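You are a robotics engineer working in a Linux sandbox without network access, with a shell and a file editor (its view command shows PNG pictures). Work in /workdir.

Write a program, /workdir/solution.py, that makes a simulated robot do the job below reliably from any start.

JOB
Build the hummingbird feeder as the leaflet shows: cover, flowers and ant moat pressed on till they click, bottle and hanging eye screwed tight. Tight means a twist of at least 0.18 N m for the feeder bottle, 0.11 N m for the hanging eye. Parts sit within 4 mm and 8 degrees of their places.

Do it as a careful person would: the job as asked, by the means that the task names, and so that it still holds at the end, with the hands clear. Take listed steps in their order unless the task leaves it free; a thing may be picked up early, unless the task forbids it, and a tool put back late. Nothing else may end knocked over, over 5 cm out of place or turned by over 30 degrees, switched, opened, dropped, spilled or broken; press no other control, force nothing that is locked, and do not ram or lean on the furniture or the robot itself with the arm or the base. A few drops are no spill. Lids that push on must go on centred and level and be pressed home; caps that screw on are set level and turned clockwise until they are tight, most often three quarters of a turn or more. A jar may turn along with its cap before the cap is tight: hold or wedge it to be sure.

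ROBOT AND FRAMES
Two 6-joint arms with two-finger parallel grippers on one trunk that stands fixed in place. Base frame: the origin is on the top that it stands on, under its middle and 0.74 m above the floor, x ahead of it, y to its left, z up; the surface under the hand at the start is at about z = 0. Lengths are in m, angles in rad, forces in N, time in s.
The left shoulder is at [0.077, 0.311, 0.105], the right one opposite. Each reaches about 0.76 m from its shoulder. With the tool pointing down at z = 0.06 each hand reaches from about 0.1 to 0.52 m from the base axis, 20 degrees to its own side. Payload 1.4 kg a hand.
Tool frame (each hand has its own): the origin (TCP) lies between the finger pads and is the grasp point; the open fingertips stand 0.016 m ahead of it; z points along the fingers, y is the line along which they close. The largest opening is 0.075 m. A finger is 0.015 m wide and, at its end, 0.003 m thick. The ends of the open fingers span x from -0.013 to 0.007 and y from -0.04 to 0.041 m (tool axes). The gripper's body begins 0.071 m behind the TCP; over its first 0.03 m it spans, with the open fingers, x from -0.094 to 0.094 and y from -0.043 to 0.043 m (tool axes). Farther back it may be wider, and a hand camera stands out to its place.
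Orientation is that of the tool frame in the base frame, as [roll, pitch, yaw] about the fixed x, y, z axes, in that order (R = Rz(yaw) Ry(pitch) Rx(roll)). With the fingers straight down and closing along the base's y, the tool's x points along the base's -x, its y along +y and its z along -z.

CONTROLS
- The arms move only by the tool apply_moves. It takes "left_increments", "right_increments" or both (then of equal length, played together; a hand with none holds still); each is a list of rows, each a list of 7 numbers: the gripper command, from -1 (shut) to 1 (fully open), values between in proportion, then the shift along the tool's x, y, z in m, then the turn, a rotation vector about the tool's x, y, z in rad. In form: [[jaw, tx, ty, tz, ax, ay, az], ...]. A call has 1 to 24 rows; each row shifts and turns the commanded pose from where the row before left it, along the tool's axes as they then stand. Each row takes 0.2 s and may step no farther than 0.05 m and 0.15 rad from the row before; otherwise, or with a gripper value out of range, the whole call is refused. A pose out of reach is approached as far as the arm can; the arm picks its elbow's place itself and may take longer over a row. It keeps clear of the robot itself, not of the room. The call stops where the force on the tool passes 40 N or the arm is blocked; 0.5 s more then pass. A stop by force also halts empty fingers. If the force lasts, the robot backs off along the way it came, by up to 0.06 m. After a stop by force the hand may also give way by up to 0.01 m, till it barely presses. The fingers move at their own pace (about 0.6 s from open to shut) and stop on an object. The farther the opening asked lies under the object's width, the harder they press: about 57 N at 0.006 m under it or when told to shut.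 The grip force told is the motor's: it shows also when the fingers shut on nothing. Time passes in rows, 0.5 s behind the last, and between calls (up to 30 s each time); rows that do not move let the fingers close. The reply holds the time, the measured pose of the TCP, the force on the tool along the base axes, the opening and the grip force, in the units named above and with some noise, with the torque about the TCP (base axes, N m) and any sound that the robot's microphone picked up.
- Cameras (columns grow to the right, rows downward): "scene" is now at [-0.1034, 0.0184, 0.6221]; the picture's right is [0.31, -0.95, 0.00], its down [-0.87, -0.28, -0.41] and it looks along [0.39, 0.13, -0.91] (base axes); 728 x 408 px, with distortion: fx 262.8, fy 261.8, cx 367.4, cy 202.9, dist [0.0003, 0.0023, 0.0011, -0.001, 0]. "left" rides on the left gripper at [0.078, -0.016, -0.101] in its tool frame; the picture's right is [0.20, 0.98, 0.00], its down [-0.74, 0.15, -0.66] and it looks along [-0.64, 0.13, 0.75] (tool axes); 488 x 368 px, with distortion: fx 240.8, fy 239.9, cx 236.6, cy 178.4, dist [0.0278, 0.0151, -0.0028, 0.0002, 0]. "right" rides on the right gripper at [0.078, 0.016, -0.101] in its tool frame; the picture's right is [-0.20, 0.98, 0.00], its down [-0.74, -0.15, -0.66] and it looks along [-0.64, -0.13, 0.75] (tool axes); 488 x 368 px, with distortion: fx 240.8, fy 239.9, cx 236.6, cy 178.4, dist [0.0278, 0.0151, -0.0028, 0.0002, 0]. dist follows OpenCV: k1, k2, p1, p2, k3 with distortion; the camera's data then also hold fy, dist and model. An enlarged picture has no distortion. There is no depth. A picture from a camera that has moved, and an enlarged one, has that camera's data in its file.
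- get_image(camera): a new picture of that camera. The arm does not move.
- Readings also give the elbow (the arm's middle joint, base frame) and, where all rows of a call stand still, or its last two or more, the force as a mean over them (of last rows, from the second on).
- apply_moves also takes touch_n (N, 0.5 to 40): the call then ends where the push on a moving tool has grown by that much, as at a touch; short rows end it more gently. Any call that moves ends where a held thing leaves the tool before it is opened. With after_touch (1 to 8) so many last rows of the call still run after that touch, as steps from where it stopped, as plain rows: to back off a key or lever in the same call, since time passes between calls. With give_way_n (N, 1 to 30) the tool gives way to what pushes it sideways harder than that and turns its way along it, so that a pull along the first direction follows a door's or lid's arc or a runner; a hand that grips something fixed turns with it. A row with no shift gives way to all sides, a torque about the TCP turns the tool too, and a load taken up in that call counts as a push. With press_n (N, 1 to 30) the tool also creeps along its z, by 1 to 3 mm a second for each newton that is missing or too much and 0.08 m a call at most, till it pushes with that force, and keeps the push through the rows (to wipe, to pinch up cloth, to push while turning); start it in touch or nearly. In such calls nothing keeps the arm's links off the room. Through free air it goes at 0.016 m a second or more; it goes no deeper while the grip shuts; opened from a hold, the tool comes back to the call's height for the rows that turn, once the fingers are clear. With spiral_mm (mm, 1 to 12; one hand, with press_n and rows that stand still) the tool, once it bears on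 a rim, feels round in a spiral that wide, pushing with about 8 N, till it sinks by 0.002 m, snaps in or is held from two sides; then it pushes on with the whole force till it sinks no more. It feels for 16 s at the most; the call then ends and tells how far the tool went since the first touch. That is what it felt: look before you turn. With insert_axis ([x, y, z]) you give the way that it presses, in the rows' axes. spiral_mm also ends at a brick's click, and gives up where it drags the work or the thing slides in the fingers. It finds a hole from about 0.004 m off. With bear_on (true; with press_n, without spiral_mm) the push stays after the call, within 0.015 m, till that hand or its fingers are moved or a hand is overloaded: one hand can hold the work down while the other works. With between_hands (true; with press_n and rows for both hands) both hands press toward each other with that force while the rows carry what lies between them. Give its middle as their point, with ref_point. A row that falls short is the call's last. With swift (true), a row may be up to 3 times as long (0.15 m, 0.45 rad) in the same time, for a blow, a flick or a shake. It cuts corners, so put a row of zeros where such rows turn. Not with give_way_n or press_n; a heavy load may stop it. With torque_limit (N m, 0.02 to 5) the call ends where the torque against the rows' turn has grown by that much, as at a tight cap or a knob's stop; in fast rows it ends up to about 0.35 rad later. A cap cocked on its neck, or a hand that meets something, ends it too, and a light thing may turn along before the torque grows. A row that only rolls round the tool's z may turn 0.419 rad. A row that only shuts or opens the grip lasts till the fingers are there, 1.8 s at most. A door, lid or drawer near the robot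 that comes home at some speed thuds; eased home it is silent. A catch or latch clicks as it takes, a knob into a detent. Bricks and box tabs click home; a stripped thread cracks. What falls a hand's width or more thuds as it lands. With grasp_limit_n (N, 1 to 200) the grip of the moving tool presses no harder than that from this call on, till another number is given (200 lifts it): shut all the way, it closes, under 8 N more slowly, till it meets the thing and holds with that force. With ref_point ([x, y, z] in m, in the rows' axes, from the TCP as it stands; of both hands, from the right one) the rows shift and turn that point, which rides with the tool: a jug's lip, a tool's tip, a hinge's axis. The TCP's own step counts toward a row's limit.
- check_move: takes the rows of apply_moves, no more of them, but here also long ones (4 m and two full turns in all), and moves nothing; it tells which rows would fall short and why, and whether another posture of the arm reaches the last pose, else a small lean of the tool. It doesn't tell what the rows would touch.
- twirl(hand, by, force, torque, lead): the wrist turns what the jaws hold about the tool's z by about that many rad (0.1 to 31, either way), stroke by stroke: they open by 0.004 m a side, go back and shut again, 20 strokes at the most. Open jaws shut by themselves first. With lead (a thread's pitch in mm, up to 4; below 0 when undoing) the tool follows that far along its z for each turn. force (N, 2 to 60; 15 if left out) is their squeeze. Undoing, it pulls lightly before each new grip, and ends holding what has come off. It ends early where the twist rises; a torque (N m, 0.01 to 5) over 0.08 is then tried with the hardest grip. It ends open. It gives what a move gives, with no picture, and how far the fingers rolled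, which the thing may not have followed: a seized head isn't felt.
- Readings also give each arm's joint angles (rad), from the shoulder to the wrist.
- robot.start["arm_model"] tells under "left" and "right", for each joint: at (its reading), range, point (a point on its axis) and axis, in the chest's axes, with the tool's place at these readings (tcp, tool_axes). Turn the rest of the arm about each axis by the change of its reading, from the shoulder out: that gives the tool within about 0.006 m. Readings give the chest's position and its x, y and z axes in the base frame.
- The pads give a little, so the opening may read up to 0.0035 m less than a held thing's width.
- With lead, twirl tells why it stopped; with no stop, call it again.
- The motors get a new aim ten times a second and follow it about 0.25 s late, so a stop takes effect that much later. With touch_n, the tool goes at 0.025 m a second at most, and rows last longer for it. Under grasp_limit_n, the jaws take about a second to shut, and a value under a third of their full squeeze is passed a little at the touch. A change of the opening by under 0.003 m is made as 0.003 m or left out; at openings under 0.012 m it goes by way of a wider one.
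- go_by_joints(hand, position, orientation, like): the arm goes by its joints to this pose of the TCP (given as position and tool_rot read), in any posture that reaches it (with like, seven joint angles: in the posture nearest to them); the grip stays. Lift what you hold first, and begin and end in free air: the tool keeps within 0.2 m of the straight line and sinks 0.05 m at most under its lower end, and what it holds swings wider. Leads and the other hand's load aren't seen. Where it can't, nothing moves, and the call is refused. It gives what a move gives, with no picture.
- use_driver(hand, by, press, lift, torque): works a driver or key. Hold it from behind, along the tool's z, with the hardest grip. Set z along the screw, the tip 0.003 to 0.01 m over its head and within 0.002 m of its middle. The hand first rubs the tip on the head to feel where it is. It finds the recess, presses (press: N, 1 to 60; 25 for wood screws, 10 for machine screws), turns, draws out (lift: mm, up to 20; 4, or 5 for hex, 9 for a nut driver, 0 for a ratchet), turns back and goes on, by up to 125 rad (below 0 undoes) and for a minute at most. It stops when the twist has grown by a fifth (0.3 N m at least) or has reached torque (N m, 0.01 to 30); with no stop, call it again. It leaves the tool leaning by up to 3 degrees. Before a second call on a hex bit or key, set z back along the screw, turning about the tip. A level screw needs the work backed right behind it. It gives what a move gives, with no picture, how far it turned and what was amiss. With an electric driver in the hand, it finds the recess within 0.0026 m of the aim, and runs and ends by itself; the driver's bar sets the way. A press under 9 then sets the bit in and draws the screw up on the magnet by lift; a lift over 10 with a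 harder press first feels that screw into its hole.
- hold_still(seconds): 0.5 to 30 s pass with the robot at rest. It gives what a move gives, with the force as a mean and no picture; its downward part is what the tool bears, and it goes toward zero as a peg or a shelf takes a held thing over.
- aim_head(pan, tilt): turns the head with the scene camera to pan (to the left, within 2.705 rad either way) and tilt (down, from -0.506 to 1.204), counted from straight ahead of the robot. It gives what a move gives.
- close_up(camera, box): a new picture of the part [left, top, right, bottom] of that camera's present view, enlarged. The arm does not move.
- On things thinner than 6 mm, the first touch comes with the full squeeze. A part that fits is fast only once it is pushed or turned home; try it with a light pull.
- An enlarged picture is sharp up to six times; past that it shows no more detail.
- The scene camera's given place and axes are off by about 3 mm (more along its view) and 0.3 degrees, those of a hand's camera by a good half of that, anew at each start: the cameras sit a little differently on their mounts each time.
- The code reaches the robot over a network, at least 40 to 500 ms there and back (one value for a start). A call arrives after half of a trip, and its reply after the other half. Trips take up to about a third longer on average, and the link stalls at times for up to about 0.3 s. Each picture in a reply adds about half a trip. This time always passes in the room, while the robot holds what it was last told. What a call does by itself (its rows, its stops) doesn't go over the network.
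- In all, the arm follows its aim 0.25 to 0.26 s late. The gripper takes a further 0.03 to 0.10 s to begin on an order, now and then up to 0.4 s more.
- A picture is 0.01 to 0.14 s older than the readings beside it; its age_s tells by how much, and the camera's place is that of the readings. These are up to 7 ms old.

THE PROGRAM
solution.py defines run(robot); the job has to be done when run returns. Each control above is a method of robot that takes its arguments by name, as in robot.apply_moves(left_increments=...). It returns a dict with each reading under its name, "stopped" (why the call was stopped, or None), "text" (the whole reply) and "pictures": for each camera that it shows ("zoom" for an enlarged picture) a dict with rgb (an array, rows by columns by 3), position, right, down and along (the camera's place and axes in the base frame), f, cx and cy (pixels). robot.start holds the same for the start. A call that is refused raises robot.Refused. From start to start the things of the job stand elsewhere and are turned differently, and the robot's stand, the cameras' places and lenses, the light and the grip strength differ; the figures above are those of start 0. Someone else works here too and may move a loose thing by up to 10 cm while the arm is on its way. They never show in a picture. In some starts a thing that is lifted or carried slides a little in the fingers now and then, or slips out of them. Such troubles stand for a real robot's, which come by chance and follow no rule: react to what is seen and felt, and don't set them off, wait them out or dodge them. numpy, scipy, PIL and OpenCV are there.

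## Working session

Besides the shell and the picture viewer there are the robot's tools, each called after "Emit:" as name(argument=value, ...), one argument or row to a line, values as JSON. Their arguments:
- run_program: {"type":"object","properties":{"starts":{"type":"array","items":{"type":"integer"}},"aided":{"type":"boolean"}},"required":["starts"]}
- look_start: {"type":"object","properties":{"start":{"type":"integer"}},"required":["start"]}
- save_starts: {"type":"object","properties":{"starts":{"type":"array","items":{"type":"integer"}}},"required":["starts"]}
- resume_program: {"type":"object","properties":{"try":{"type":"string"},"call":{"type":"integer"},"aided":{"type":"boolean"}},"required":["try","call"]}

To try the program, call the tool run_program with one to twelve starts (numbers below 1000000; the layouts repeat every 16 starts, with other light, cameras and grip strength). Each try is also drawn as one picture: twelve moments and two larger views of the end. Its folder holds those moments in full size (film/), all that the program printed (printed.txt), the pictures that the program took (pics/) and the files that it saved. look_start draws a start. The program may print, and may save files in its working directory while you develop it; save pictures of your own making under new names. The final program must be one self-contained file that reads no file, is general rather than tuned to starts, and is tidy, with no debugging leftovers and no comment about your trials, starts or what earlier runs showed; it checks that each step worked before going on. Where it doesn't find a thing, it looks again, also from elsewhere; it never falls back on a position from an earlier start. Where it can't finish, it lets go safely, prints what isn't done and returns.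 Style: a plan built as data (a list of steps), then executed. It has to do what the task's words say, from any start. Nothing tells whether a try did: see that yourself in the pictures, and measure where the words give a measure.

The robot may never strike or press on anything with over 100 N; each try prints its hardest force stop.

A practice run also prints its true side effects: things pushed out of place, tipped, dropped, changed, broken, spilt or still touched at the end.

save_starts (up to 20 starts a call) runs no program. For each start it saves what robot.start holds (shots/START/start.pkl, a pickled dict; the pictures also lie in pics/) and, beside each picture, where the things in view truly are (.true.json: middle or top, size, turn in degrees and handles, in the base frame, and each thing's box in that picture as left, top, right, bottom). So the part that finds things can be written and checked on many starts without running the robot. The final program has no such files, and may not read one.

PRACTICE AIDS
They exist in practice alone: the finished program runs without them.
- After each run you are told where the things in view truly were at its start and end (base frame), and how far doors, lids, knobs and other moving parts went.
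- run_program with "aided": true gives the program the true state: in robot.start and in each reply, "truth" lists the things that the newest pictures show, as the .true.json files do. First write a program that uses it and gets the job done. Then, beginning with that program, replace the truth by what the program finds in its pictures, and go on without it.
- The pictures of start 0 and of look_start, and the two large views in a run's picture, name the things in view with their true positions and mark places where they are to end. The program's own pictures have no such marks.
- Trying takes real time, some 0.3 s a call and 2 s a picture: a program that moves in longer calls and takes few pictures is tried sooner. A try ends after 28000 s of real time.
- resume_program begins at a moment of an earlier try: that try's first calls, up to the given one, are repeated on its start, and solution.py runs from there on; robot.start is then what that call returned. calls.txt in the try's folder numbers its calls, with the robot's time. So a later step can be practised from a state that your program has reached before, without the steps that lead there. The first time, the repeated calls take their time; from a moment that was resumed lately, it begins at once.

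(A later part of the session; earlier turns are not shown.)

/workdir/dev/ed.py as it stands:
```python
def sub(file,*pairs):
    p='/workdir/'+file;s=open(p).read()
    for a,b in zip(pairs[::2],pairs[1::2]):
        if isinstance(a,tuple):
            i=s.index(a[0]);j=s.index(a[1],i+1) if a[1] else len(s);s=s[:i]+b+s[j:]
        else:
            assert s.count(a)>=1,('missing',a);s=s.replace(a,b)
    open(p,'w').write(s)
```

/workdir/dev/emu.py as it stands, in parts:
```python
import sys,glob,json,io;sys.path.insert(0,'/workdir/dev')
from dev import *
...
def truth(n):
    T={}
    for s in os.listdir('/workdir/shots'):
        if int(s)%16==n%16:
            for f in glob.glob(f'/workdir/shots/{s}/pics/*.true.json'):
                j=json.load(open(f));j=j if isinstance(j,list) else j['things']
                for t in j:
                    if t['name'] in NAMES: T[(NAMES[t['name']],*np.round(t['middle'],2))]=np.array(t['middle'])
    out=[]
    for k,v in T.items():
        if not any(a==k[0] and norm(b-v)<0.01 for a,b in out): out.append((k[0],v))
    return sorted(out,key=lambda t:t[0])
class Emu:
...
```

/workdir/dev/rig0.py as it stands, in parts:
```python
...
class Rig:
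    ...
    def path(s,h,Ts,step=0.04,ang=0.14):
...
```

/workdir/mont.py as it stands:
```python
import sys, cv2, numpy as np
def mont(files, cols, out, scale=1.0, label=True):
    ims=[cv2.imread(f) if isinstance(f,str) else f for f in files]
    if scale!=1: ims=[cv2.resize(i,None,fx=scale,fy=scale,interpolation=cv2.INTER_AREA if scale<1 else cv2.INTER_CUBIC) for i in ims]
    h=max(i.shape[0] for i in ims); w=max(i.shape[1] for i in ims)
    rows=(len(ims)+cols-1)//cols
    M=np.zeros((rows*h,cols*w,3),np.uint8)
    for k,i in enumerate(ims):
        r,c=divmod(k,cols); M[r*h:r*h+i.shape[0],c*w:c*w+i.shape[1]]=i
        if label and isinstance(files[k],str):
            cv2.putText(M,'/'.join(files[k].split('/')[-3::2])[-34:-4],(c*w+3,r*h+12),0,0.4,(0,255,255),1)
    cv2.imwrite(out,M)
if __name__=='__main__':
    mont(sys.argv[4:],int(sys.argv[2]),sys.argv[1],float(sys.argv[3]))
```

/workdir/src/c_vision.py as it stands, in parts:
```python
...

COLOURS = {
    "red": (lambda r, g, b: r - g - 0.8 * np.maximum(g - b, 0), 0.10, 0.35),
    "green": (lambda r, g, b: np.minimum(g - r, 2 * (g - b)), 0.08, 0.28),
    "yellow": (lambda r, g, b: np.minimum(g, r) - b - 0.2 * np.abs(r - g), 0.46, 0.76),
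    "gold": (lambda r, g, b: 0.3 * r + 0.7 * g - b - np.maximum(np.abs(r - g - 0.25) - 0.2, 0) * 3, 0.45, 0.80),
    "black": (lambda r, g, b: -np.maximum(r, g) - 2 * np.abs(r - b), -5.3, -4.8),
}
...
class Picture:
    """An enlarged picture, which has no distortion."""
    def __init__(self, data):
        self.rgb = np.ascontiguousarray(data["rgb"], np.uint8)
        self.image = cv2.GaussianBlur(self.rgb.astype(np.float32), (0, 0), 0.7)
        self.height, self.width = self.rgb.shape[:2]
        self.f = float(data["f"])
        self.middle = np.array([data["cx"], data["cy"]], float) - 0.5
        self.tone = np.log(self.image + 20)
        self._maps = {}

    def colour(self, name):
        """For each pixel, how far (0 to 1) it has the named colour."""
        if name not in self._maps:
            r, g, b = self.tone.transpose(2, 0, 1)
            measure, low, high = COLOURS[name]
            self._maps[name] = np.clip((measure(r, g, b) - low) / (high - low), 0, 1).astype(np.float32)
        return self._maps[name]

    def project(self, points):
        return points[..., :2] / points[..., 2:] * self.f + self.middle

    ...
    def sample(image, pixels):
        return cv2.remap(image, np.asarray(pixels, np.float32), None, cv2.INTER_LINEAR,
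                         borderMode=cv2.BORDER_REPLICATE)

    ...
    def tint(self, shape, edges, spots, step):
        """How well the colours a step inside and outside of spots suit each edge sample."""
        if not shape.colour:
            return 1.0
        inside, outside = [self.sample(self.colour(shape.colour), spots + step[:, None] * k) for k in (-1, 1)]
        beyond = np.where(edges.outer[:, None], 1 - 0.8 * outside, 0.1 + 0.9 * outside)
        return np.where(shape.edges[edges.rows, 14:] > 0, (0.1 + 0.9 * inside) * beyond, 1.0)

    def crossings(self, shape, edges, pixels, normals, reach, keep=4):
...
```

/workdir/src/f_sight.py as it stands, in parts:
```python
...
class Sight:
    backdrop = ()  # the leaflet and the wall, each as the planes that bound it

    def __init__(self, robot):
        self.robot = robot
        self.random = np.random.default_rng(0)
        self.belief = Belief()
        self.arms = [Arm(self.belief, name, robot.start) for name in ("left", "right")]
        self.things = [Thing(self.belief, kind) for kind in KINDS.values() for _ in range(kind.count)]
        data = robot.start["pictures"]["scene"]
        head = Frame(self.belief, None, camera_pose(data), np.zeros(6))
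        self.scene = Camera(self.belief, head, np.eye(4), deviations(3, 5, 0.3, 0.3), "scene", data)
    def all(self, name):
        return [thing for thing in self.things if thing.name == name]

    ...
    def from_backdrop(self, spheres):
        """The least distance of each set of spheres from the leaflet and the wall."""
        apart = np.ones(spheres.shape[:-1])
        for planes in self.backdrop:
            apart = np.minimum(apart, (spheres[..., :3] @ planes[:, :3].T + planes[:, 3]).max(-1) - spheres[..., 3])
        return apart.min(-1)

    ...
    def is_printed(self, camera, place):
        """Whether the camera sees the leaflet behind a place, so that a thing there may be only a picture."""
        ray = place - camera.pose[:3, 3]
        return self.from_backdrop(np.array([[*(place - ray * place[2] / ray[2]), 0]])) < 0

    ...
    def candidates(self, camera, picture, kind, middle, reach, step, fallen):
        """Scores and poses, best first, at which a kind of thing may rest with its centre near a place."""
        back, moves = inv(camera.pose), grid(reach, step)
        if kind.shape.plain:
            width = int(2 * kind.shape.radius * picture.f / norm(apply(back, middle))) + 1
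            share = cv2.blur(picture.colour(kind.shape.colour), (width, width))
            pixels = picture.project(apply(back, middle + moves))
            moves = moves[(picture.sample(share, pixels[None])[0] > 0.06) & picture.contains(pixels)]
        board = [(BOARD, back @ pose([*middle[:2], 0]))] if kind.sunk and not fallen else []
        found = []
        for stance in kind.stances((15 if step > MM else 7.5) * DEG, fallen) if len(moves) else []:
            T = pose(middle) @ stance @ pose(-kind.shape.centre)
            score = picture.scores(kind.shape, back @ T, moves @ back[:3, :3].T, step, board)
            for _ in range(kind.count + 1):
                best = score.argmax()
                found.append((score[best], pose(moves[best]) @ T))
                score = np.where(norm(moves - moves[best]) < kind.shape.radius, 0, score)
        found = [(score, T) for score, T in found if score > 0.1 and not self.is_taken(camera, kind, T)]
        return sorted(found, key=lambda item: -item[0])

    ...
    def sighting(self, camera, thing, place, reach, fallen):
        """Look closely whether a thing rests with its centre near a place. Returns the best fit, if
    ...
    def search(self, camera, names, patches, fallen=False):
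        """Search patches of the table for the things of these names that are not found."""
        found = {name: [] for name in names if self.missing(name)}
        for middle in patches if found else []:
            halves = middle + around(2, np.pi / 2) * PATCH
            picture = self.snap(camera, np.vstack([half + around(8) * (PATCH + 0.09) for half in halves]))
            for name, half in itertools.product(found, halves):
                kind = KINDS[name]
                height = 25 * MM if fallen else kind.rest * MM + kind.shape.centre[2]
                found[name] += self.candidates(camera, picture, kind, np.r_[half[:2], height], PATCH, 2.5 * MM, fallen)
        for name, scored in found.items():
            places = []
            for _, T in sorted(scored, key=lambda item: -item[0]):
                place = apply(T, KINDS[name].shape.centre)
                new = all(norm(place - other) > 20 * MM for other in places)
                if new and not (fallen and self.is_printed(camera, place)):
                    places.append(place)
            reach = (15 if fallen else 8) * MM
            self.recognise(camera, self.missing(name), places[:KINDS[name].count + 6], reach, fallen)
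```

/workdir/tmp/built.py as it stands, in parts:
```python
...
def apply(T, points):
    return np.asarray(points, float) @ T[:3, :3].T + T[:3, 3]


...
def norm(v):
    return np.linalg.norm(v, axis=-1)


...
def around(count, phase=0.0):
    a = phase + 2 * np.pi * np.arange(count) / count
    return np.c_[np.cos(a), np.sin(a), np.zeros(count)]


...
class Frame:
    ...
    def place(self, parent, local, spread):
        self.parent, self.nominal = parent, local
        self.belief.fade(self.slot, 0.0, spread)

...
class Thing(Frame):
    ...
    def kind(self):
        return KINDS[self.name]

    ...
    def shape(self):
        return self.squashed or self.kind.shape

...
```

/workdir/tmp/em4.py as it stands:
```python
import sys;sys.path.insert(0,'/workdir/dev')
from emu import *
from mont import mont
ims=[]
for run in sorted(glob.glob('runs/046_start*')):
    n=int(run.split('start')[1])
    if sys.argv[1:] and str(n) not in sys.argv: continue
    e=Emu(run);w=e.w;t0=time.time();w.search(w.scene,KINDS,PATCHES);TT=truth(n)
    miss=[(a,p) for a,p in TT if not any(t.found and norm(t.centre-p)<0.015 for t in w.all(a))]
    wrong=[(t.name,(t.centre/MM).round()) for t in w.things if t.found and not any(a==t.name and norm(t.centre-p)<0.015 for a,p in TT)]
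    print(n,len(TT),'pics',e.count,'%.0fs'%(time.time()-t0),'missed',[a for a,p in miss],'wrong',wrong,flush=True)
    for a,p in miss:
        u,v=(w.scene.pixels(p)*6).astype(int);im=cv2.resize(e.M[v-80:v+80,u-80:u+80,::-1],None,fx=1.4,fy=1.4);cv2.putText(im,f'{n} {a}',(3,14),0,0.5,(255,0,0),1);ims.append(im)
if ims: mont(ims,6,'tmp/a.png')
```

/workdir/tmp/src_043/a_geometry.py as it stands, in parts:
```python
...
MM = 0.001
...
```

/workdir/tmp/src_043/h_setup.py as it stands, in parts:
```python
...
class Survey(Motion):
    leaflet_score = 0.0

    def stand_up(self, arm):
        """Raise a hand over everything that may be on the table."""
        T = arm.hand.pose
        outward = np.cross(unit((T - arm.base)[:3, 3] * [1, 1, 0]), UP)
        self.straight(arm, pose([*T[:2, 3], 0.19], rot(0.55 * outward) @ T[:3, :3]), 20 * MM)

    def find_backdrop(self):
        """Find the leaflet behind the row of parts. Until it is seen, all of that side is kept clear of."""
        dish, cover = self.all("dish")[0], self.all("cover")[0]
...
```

View /workdir/tmp/a.png

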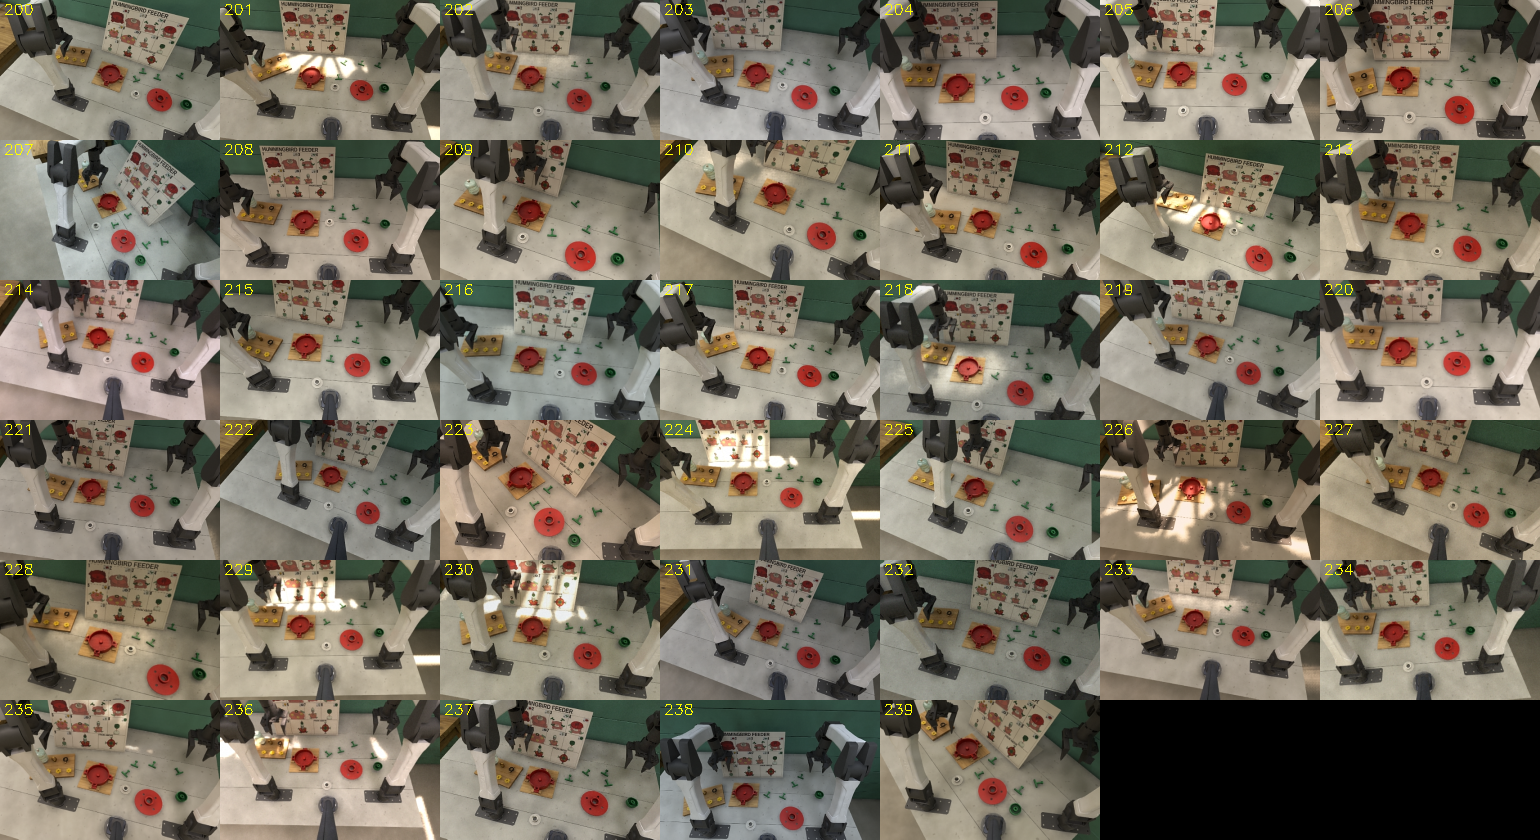

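```bash
cd /workdir && sed -i "s/t\['middle'\]/t['centre']/g" dev/emu.py && python3 tmp/em4.py
```

```text
105 15 pics 38 9s missed ['flower', 'ring'] wrong []
201 15 pics 41 10s missed ['flower'] wrong []
212 15 pics 39 9s missed ['flower', 'ring'] wrong []
218 15 pics 26 9s missed [] wrong []
223 15 pics 26 10s missed [] wrong []
224 15 pics 31 10s missed [] wrong []
226 13 pics 38 10s missed ['flower', 'ring'] wrong [('flower', array([191., 406.,  15.])), ('eye', array([258., 449.,  24.]))]
229 15 pics 33 9s missed [] wrong []
230 14 pics 31 9s missed [] wrong [('flower', array([207., 413.,  15.]))]
236 15 pics 41 10s missed ['flower'] wrong []
```

View /workdir/tmp/a.png

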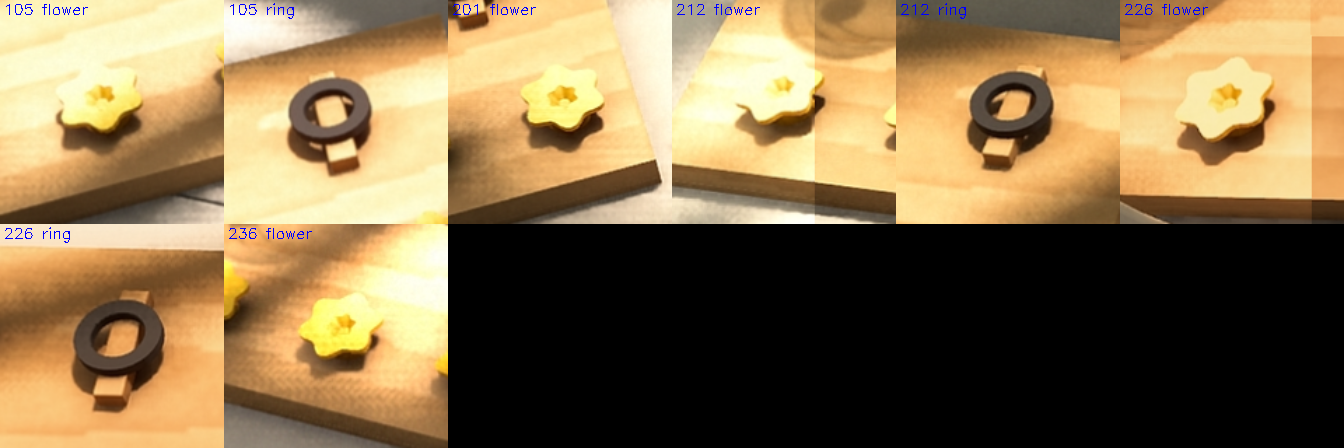

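```bash
cd /workdir && python3 - <<'E'
import sys;sys.path.insert(0,'/workdir/dev')
from ed import sub
sub('dev/emu.py',"    out=[]\n","    out=[(a,np.array(p)) for a,p in {2:[('flower',(0.19,0.407,0.016)),('eye',(0.257,0.451,0.026))],6:[('flower',(0.213,0.412,0.016))]}.get(n%16,[])]\n")
E
cat > tmp/em5.py <<'E'
import sys;sys.path.insert(0,'/workdir/dev')
from emu import *
for n in (105,201,212,226,236,223):
    e=Emu(f'runs/046_start{n}');w=e.w;c=w.scene;back=inv(c.pose)
    for a,p in truth(n):
        if a not in('flower','ring'): continue
        th=w.all(a)[0];k=th.kind;col=k.shape.colour;k.shape.colour=None;k.shape.plain=False
        s=w.sighting(c,th,p,8*MM,False);k.shape.colour=col;k.shape.plain=True
        s2=w.sighting(c,th,p,8*MM,False)
        if not s+s2: print(n,a,'none');continue
        fit,_,P=(s+s2)[0];r,z=(11.7,4) if a=='ring' else (10,18.5)
        inn=P.sample(P.image,P.project(apply(fit.pose,(around(24)*r+UP*z)*MM))[None])[0];out=P.sample(P.image,P.project(apply(fit.pose,(around(24)*19+UP*z)*MM))[None])[0]
        m=lambda rr:P.sample(P.colour(col),P.project(apply(fit.pose,(around(24)*rr+UP*z)*MM))[None]).mean()
        print(n,a,'blind %.2f col %.2f'%(s[0][0].support if s else 0,s2[0][0].support if s2 else 0),np.median(inn,0).astype(int),np.median(out,0).astype(int),'%.2f %.2f'%(m(r),m(19)))
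E
python3 tmp/em5.py
```

```text
105 flower blind 0.75 col 0.76 [159 124  41] [121  90  55] 1.00 0.00
105 flower blind 0.69 col 0.59 [253 240 121] [233 172 104] 0.48 0.00
105 flower blind 0.64 col 0.00 [253 252 183] [253 238 178] 0.20 0.00
105 flower blind 0.73 col 0.72 [202 152  30] [235 179 114] 0.92 0.00
105 ring blind 0.91 col 0.00 [115  95  85] [236 183 119] 0.00 0.00
201 flower blind 0.75 col 0.75 [159 122  29] [117  85  50] 1.00 0.01
201 flower blind 0.79 col 0.81 [161 123  25] [118  87  50] 1.00 0.00
201 flower blind 0.72 col 0.71 [165 126  24] [203 150  88] 1.00 0.00
201 flower blind 0.78 col 0.60 [254 253 150] [253 206 134] 0.12 0.00
201 ring blind 0.93 col 0.91 [67 57 50] [125  89  48] 0.69 0.00
212 flower blind 0.62 col 0.00 [254 254 216] [251 196 117] 0.00 0.11
212 flower blind 0.86 col 0.76 [254 254 157] [252 199 121] 0.01 0.03
212 flower blind 0.84 col 0.76 [254 243 120] [252 199 121] 0.53 0.00
212 flower blind 0.81 col 0.82 [224 171  26] [140 104  60] 1.00 0.00
212 ring blind 0.87 col 0.83 [88 76 64] [228 166  94] 0.27 0.00
226 flower blind 0.83 col 0.81 [249 207  79] [224 155  86] 0.99 0.00
226 flower blind 0.88 col 0.81 [249 224 112] [153 107  58] 0.48 0.01
226 flower blind 0.84 col 0.00 [249 234 171] [249 199 125] 0.00 0.01
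226 flower blind 0.75 col 0.77 [224 159  30] [215 149  84] 1.00 0.00
226 ring blind 0.87 col 0.00 [85 69 56] [144  93  47] 0.13 0.00
236 flower blind 0.63 col 0.65 [252 212  42] [238 175 106] 0.96 0.00
236 flower blind 0.77 col 0.66 [254 253 117] [243 175 106] 0.58 0.00
236 flower blind 0.72 col 0.74 [228 170  33] [165 119  73] 1.00 0.00
236 flower blind 0.73 col 0.72 [185 138  28] [168 119  72] 1.00 0.00
236 ring blind 0.88 col 0.83 [84 69 63] [153 106  61] 0.45 0.00
223 flower blind 0.90 col 0.91 [249 197  67] [206 146  82] 1.00 0.12
223 flower blind 0.95 col 0.96 [243 188  57] [182 125  68] 1.00 0.12
223 flower blind 0.92 col 0.94 [244 190  64] [178 126  70] 0.99 0.12
223 flower blind 0.88 col 0.90 [245 190  63] [179 127  72] 1.00 0.08
223 ring blind 0.99 col 0.99 [45 38 33] [168 115  62] 1.00 0.00
```

```bash
cd /workdir && cat > tmp/e.py <<'E'
import sys;sys.path.insert(0,'/workdir/dev')
from ed import sub
sub('src/c_vision.py',
'COLOURS = {\n','''def glare(tone):
    """How far (0 to 1) a tone is burnt out, as in a patch of sunlight."""
    return np.clip((tone - 5.46) / 0.15, 0, 1)


# A measure of each colour from logarithmic tones, and the values at which it begins and is full
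COLOURS = {
''',
'lambda r, g, b: np.minimum(g, r) - b - 0.2 * np.abs(r - g), 0.46, 0.76','lambda r, g, b: (np.minimum(g, r) - b - 0.2 * np.abs(r - g)) * (1 + 3.5 * glare(g)), 0.46, 0.76',
'-np.maximum(r, g) - 2 * np.abs(r - b), -5.3, -4.8','-np.maximum(r, g) - np.maximum(np.abs(r - b - 0.1) - 0.2, 0) * 3, -5.15, -4.65')
sub('src/f_sight.py',
'''planes that bound it
''','''planes that bound it
    leaflet_score = 0.0  # how clearly the leaflet has been seen
''',
'return self.from_backdrop(np.array([[*(place - ray * place[2] / ray[2]), 0]])) < 0','return self.leaflet_score and self.from_backdrop(np.array([[*(place - ray * place[2] / ray[2]), 0]])) < 0',
'''                new = all(norm(place - other) > 20 * MM for other in places)
                if new and not (fallen and self.is_printed(camera, place)):
''','''                if all(norm(place - other) > 20 * MM for other in places) and not self.is_printed(camera, place):
''')
sub('src/h_setup.py','    leaflet_score = 0.0\n\n','')
E
python3 tmp/e.py; python3 tmp/em4.py; python3 tmp/em5.py | awk '{print $1,$2,$4,$6,$(NF-1),$NF}' | paste - - - - -
```

```text
105 15 pics 38 10s missed ['ring'] wrong []
201 15 pics 37 11s missed [] wrong []
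212 15 pics 36 10s missed ['flower', 'flower', 'flower'] wrong []
218 15 pics 25 9s missed [] wrong []
223 15 pics 26 9s missed [] wrong []
224 15 pics 28 9s missed [] wrong []
226 15 pics 30 8s missed [] wrong []
229 15 pics 33 8s missed [] wrong []
230 15 pics 28 8s missed [] wrong []
236 15 pics 38 9s missed [] wrong []
105 flower 0.75 0.76 1.00 0.00	105 flower 0.69 0.65 1.00 0.30	105 flower 0.64 0.59 0.94 0.54	105 flower 0.73 0.68 1.00 0.30	105 ring 0.91 0.86 0.49 0.00
201 flower 0.75 0.75 1.00 0.01	201 flower 0.79 0.81 1.00 0.00	201 flower 0.72 0.73 1.00 0.00	201 flower 0.78 0.71 1.00 0.38	201 ring 0.93 0.92 0.97 0.00
212 flower 0.62 0.00 0.64 0.41	212 flower 0.86 0.88 1.00 0.07	212 flower 0.84 0.85 1.00 0.18	212 flower 0.81 0.80 1.00 0.00	212 ring 0.87 0.85 0.93 0.00
226 flower 0.83 0.81 0.99 0.00	226 flower 0.88 0.90 1.00 0.01	226 flower 0.84 0.86 0.99 0.01	226 flower 0.75 0.77 1.00 0.00	226 ring 0.87 0.86 0.88 0.00
236 flower 0.63 0.61 1.00 0.32	236 flower 0.77 0.72 1.00 0.31	236 flower 0.72 0.72 1.00 0.21	236 flower 0.73 0.72 1.00 0.11	236 ring 0.88 0.83 0.82 0.00
223 flower 0.90 0.91 1.00 0.12	223 flower 0.95 0.96 1.00 0.12	223 flower 0.92 0.94 0.99 0.12	223 flower 0.88 0.90 1.00 0.08	223 ring 0.99 0.99 1.00 0.01
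```

```bash
cd /workdir && cat > tmp/a.py <<'E'
import sys;sys.path.insert(0,'/workdir/dev')
from emu import *
from mont import mont
ims=[]
for n in (105,212):
    e=Emu(f'runs/046_start{n}');w=e.w;P=Picture(e.R[5][1]);p=np.mean([p for a,p in truth(n) if a in('flower','ring','eye')],0)
    u,v=P.project(apply(inv(w.scene.pose),p)).astype(int);sl=np.s_[max(0,v-60):v+60,u-110:u+110]
    ims+=[P.rgb[sl][:,:,::-1]]+[cv2.cvtColor((P.colour(c)[sl]*255).astype(np.uint8),cv2.COLOR_GRAY2BGR) for c in('yellow','black')]
mont(ims,3,'tmp/a.png',1.8)
E
python3 tmp/a.py
```

```text
(no output)
```

View /workdir/tmp/a.png

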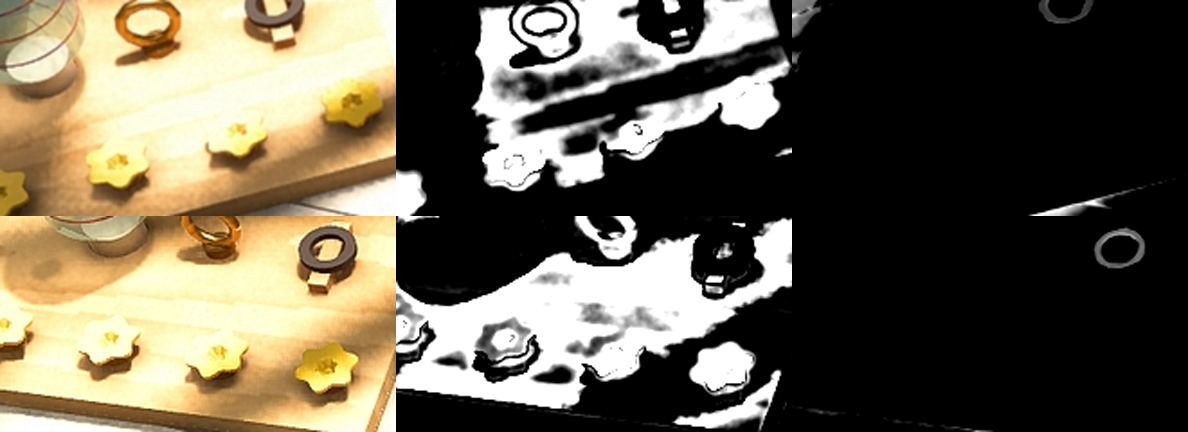

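```bash
cd /workdir && cat > tmp/e.py <<'E'
import sys;sys.path.insert(0,'/workdir/dev')
from ed import sub
sub('src/c_vision.py',
('def glare(tone)','# A measure of each'),'',
'lambda r, g, b: (np.minimum(g, r) - b - 0.2 * np.abs(r - g)) * (1 + 3.5 * glare(g)), 0.46, 0.76','lambda r, g, b: np.minimum(g, r) - b - 0.2 * np.abs(r - g), 0.46, 0.76',
'''        self._maps = {}
''','''        burnt_out = (self.image[..., :2] > (240, 190)).all(2).astype(np.float32)
        self.glare = np.minimum(1, 4 * cv2.blur(burnt_out, (31, 31)))
        self._maps = {}
''',
'''suit each edge sample."""''','''suit each edge sample. In the
        glare of direct sunlight, colours tell little."""''',
'''        return np.where(shape.edges[edges.rows, 14:] > 0, (0.1 + 0.9 * inside) * beyond, 1.0)
''','''        suits = np.maximum((0.1 + 0.9 * inside) * beyond, 0.7 * self.sample(self.glare, spots))
        return np.where(shape.edges[edges.rows, 14:] > 0, suits, 1.0)
''')
sub('src/f_sight.py','cv2.blur(picture.colour(kind.shape.colour), (width','cv2.blur(picture.colour(kind.shape.colour) + picture.glare, (width')
E
python3 tmp/e.py; python3 tmp/em4.py; python3 tmp/em5.py | awk '{print $1,$2,$4,$6}' | paste - - - - -
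```

```text
105 15 pics 32 15s missed ['flower', 'flower'] wrong []
201 15 pics 31 14s missed [] wrong []
212 15 pics 32 16s missed ['flower'] wrong []
218 15 pics 25 10s missed [] wrong []
223 15 pics 26 11s missed [] wrong []
224 15 pics 31 16s missed [] wrong []
226 15 pics 32 15s missed [] wrong []
229 15 pics 33 16s missed [] wrong []
230 15 pics 31 14s missed [] wrong []
236 15 pics 37 16s missed [] wrong []
105 flower 0.75 0.76	105 flower 0.69 0.71	105 flower 0.64 0.66	105 flower 0.73 0.77	105 ring 0.91 0.89
201 flower 0.75 0.75	201 flower 0.79 0.81	201 flower 0.72 0.75	201 flower 0.78 0.75	201 ring 0.93 0.92
212 flower 0.62 0.63	212 flower 0.86 0.87	212 flower 0.84 0.86	212 flower 0.81 0.82	212 ring 0.87 0.85
226 flower 0.83 0.82	226 flower 0.88 0.89	226 flower 0.84 0.87	226 flower 0.75 0.77	226 ring 0.87 0.85
236 flower 0.63 0.68	236 flower 0.77 0.78	236 flower 0.72 0.74	236 flower 0.73 0.72	236 ring 0.88 0.86
223 flower 0.90 0.91	223 flower 0.95 0.96	223 flower 0.92 0.94	223 flower 0.88 0.89	223 ring 0.99 0.99
```

```bash
cd /workdir; ls; wc -l src/*; ls runs | tail -20; cat solution.py | head -30
```

```text
dev
mont.py
pics
runs
shots
solution.py
src
start0
tmp
      0 src/__pycache__
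    278 src/a_geometry.py
    190 src/b_parts.py
    197 src/c_vision.py
    153 src/d_belief.py
    228 src/e_arm.py
    233 src/f_sight.py
    203 src/g_motion.py
    118 src/h_setup.py
    283 src/i_hands.py
    171 src/j_fit.py
    106 src/k_screw.py
    272 src/l_plan.py
   2432 total
043_start102
043_start103
043_start105
043_start106
043_start107
043_start109
043_start111
043_start96
043_start98
043_start99
046_start105
046_start201
046_start212
046_start218
046_start223
046_start224
046_start226
046_start229
046_start230
046_start236
import sys;sys.path.insert(0,'/workdir/dev')
from dev import *
from l_plan import *
def run(robot):
    robot=DEV.begin(robot);w=Assembly(robot)
    for arm in w.arms: w.stand_up(arm)
    w.search(w.scene,("dish","cover"),PATCHES);w.find_backdrop()
    swings,pan,tilt=LOOKOUTS[0]
    for arm,swing in sorted(zip(w.arms,swings),key=lambda item:abs(item[0].hand.pose[1,3])): w.park(arm,swing)
    robot.aim_head(pan=pan,tilt=tilt);w.snap(w.scene,np.array(PATCHES));DEV.checkpoint(w,'look')
    boxes=[w.scene.box(np.vstack([h+around(8)*(PATCH+0.09) for h in m+around(2,np.pi/2)*PATCH])) for m in PATCHES]
    px=w.scene.pixels(np.array([(x,y,z) for x in np.arange(0.04,0.64,0.02) for y in np.arange(-0.38,0.66,0.02) for z in (0,0.1)]))
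    cells={(int(u//120),int(v//67)) for u,v in px if 0<=u<720 and 0<=v<402}
    boxes+=[[120*i,67*j,120*i+122,67*j+68] for i,j in sorted(cells)]
    R=[]
    for b in boxes:
        d=dict(robot.close_up(camera='scene',box=b)['pictures']['zoom']);d['rgb']=cv2.imencode('.png',np.asarray(d['rgb'],np.uint8))[1];R.append((b,d))
    pickle.dump(R,open('tiles.pkl','wb'));print(len(R),w.leaflet_score,[t.name for t in w.things if t.found])wc: src/__pycache__: Is a directory
```

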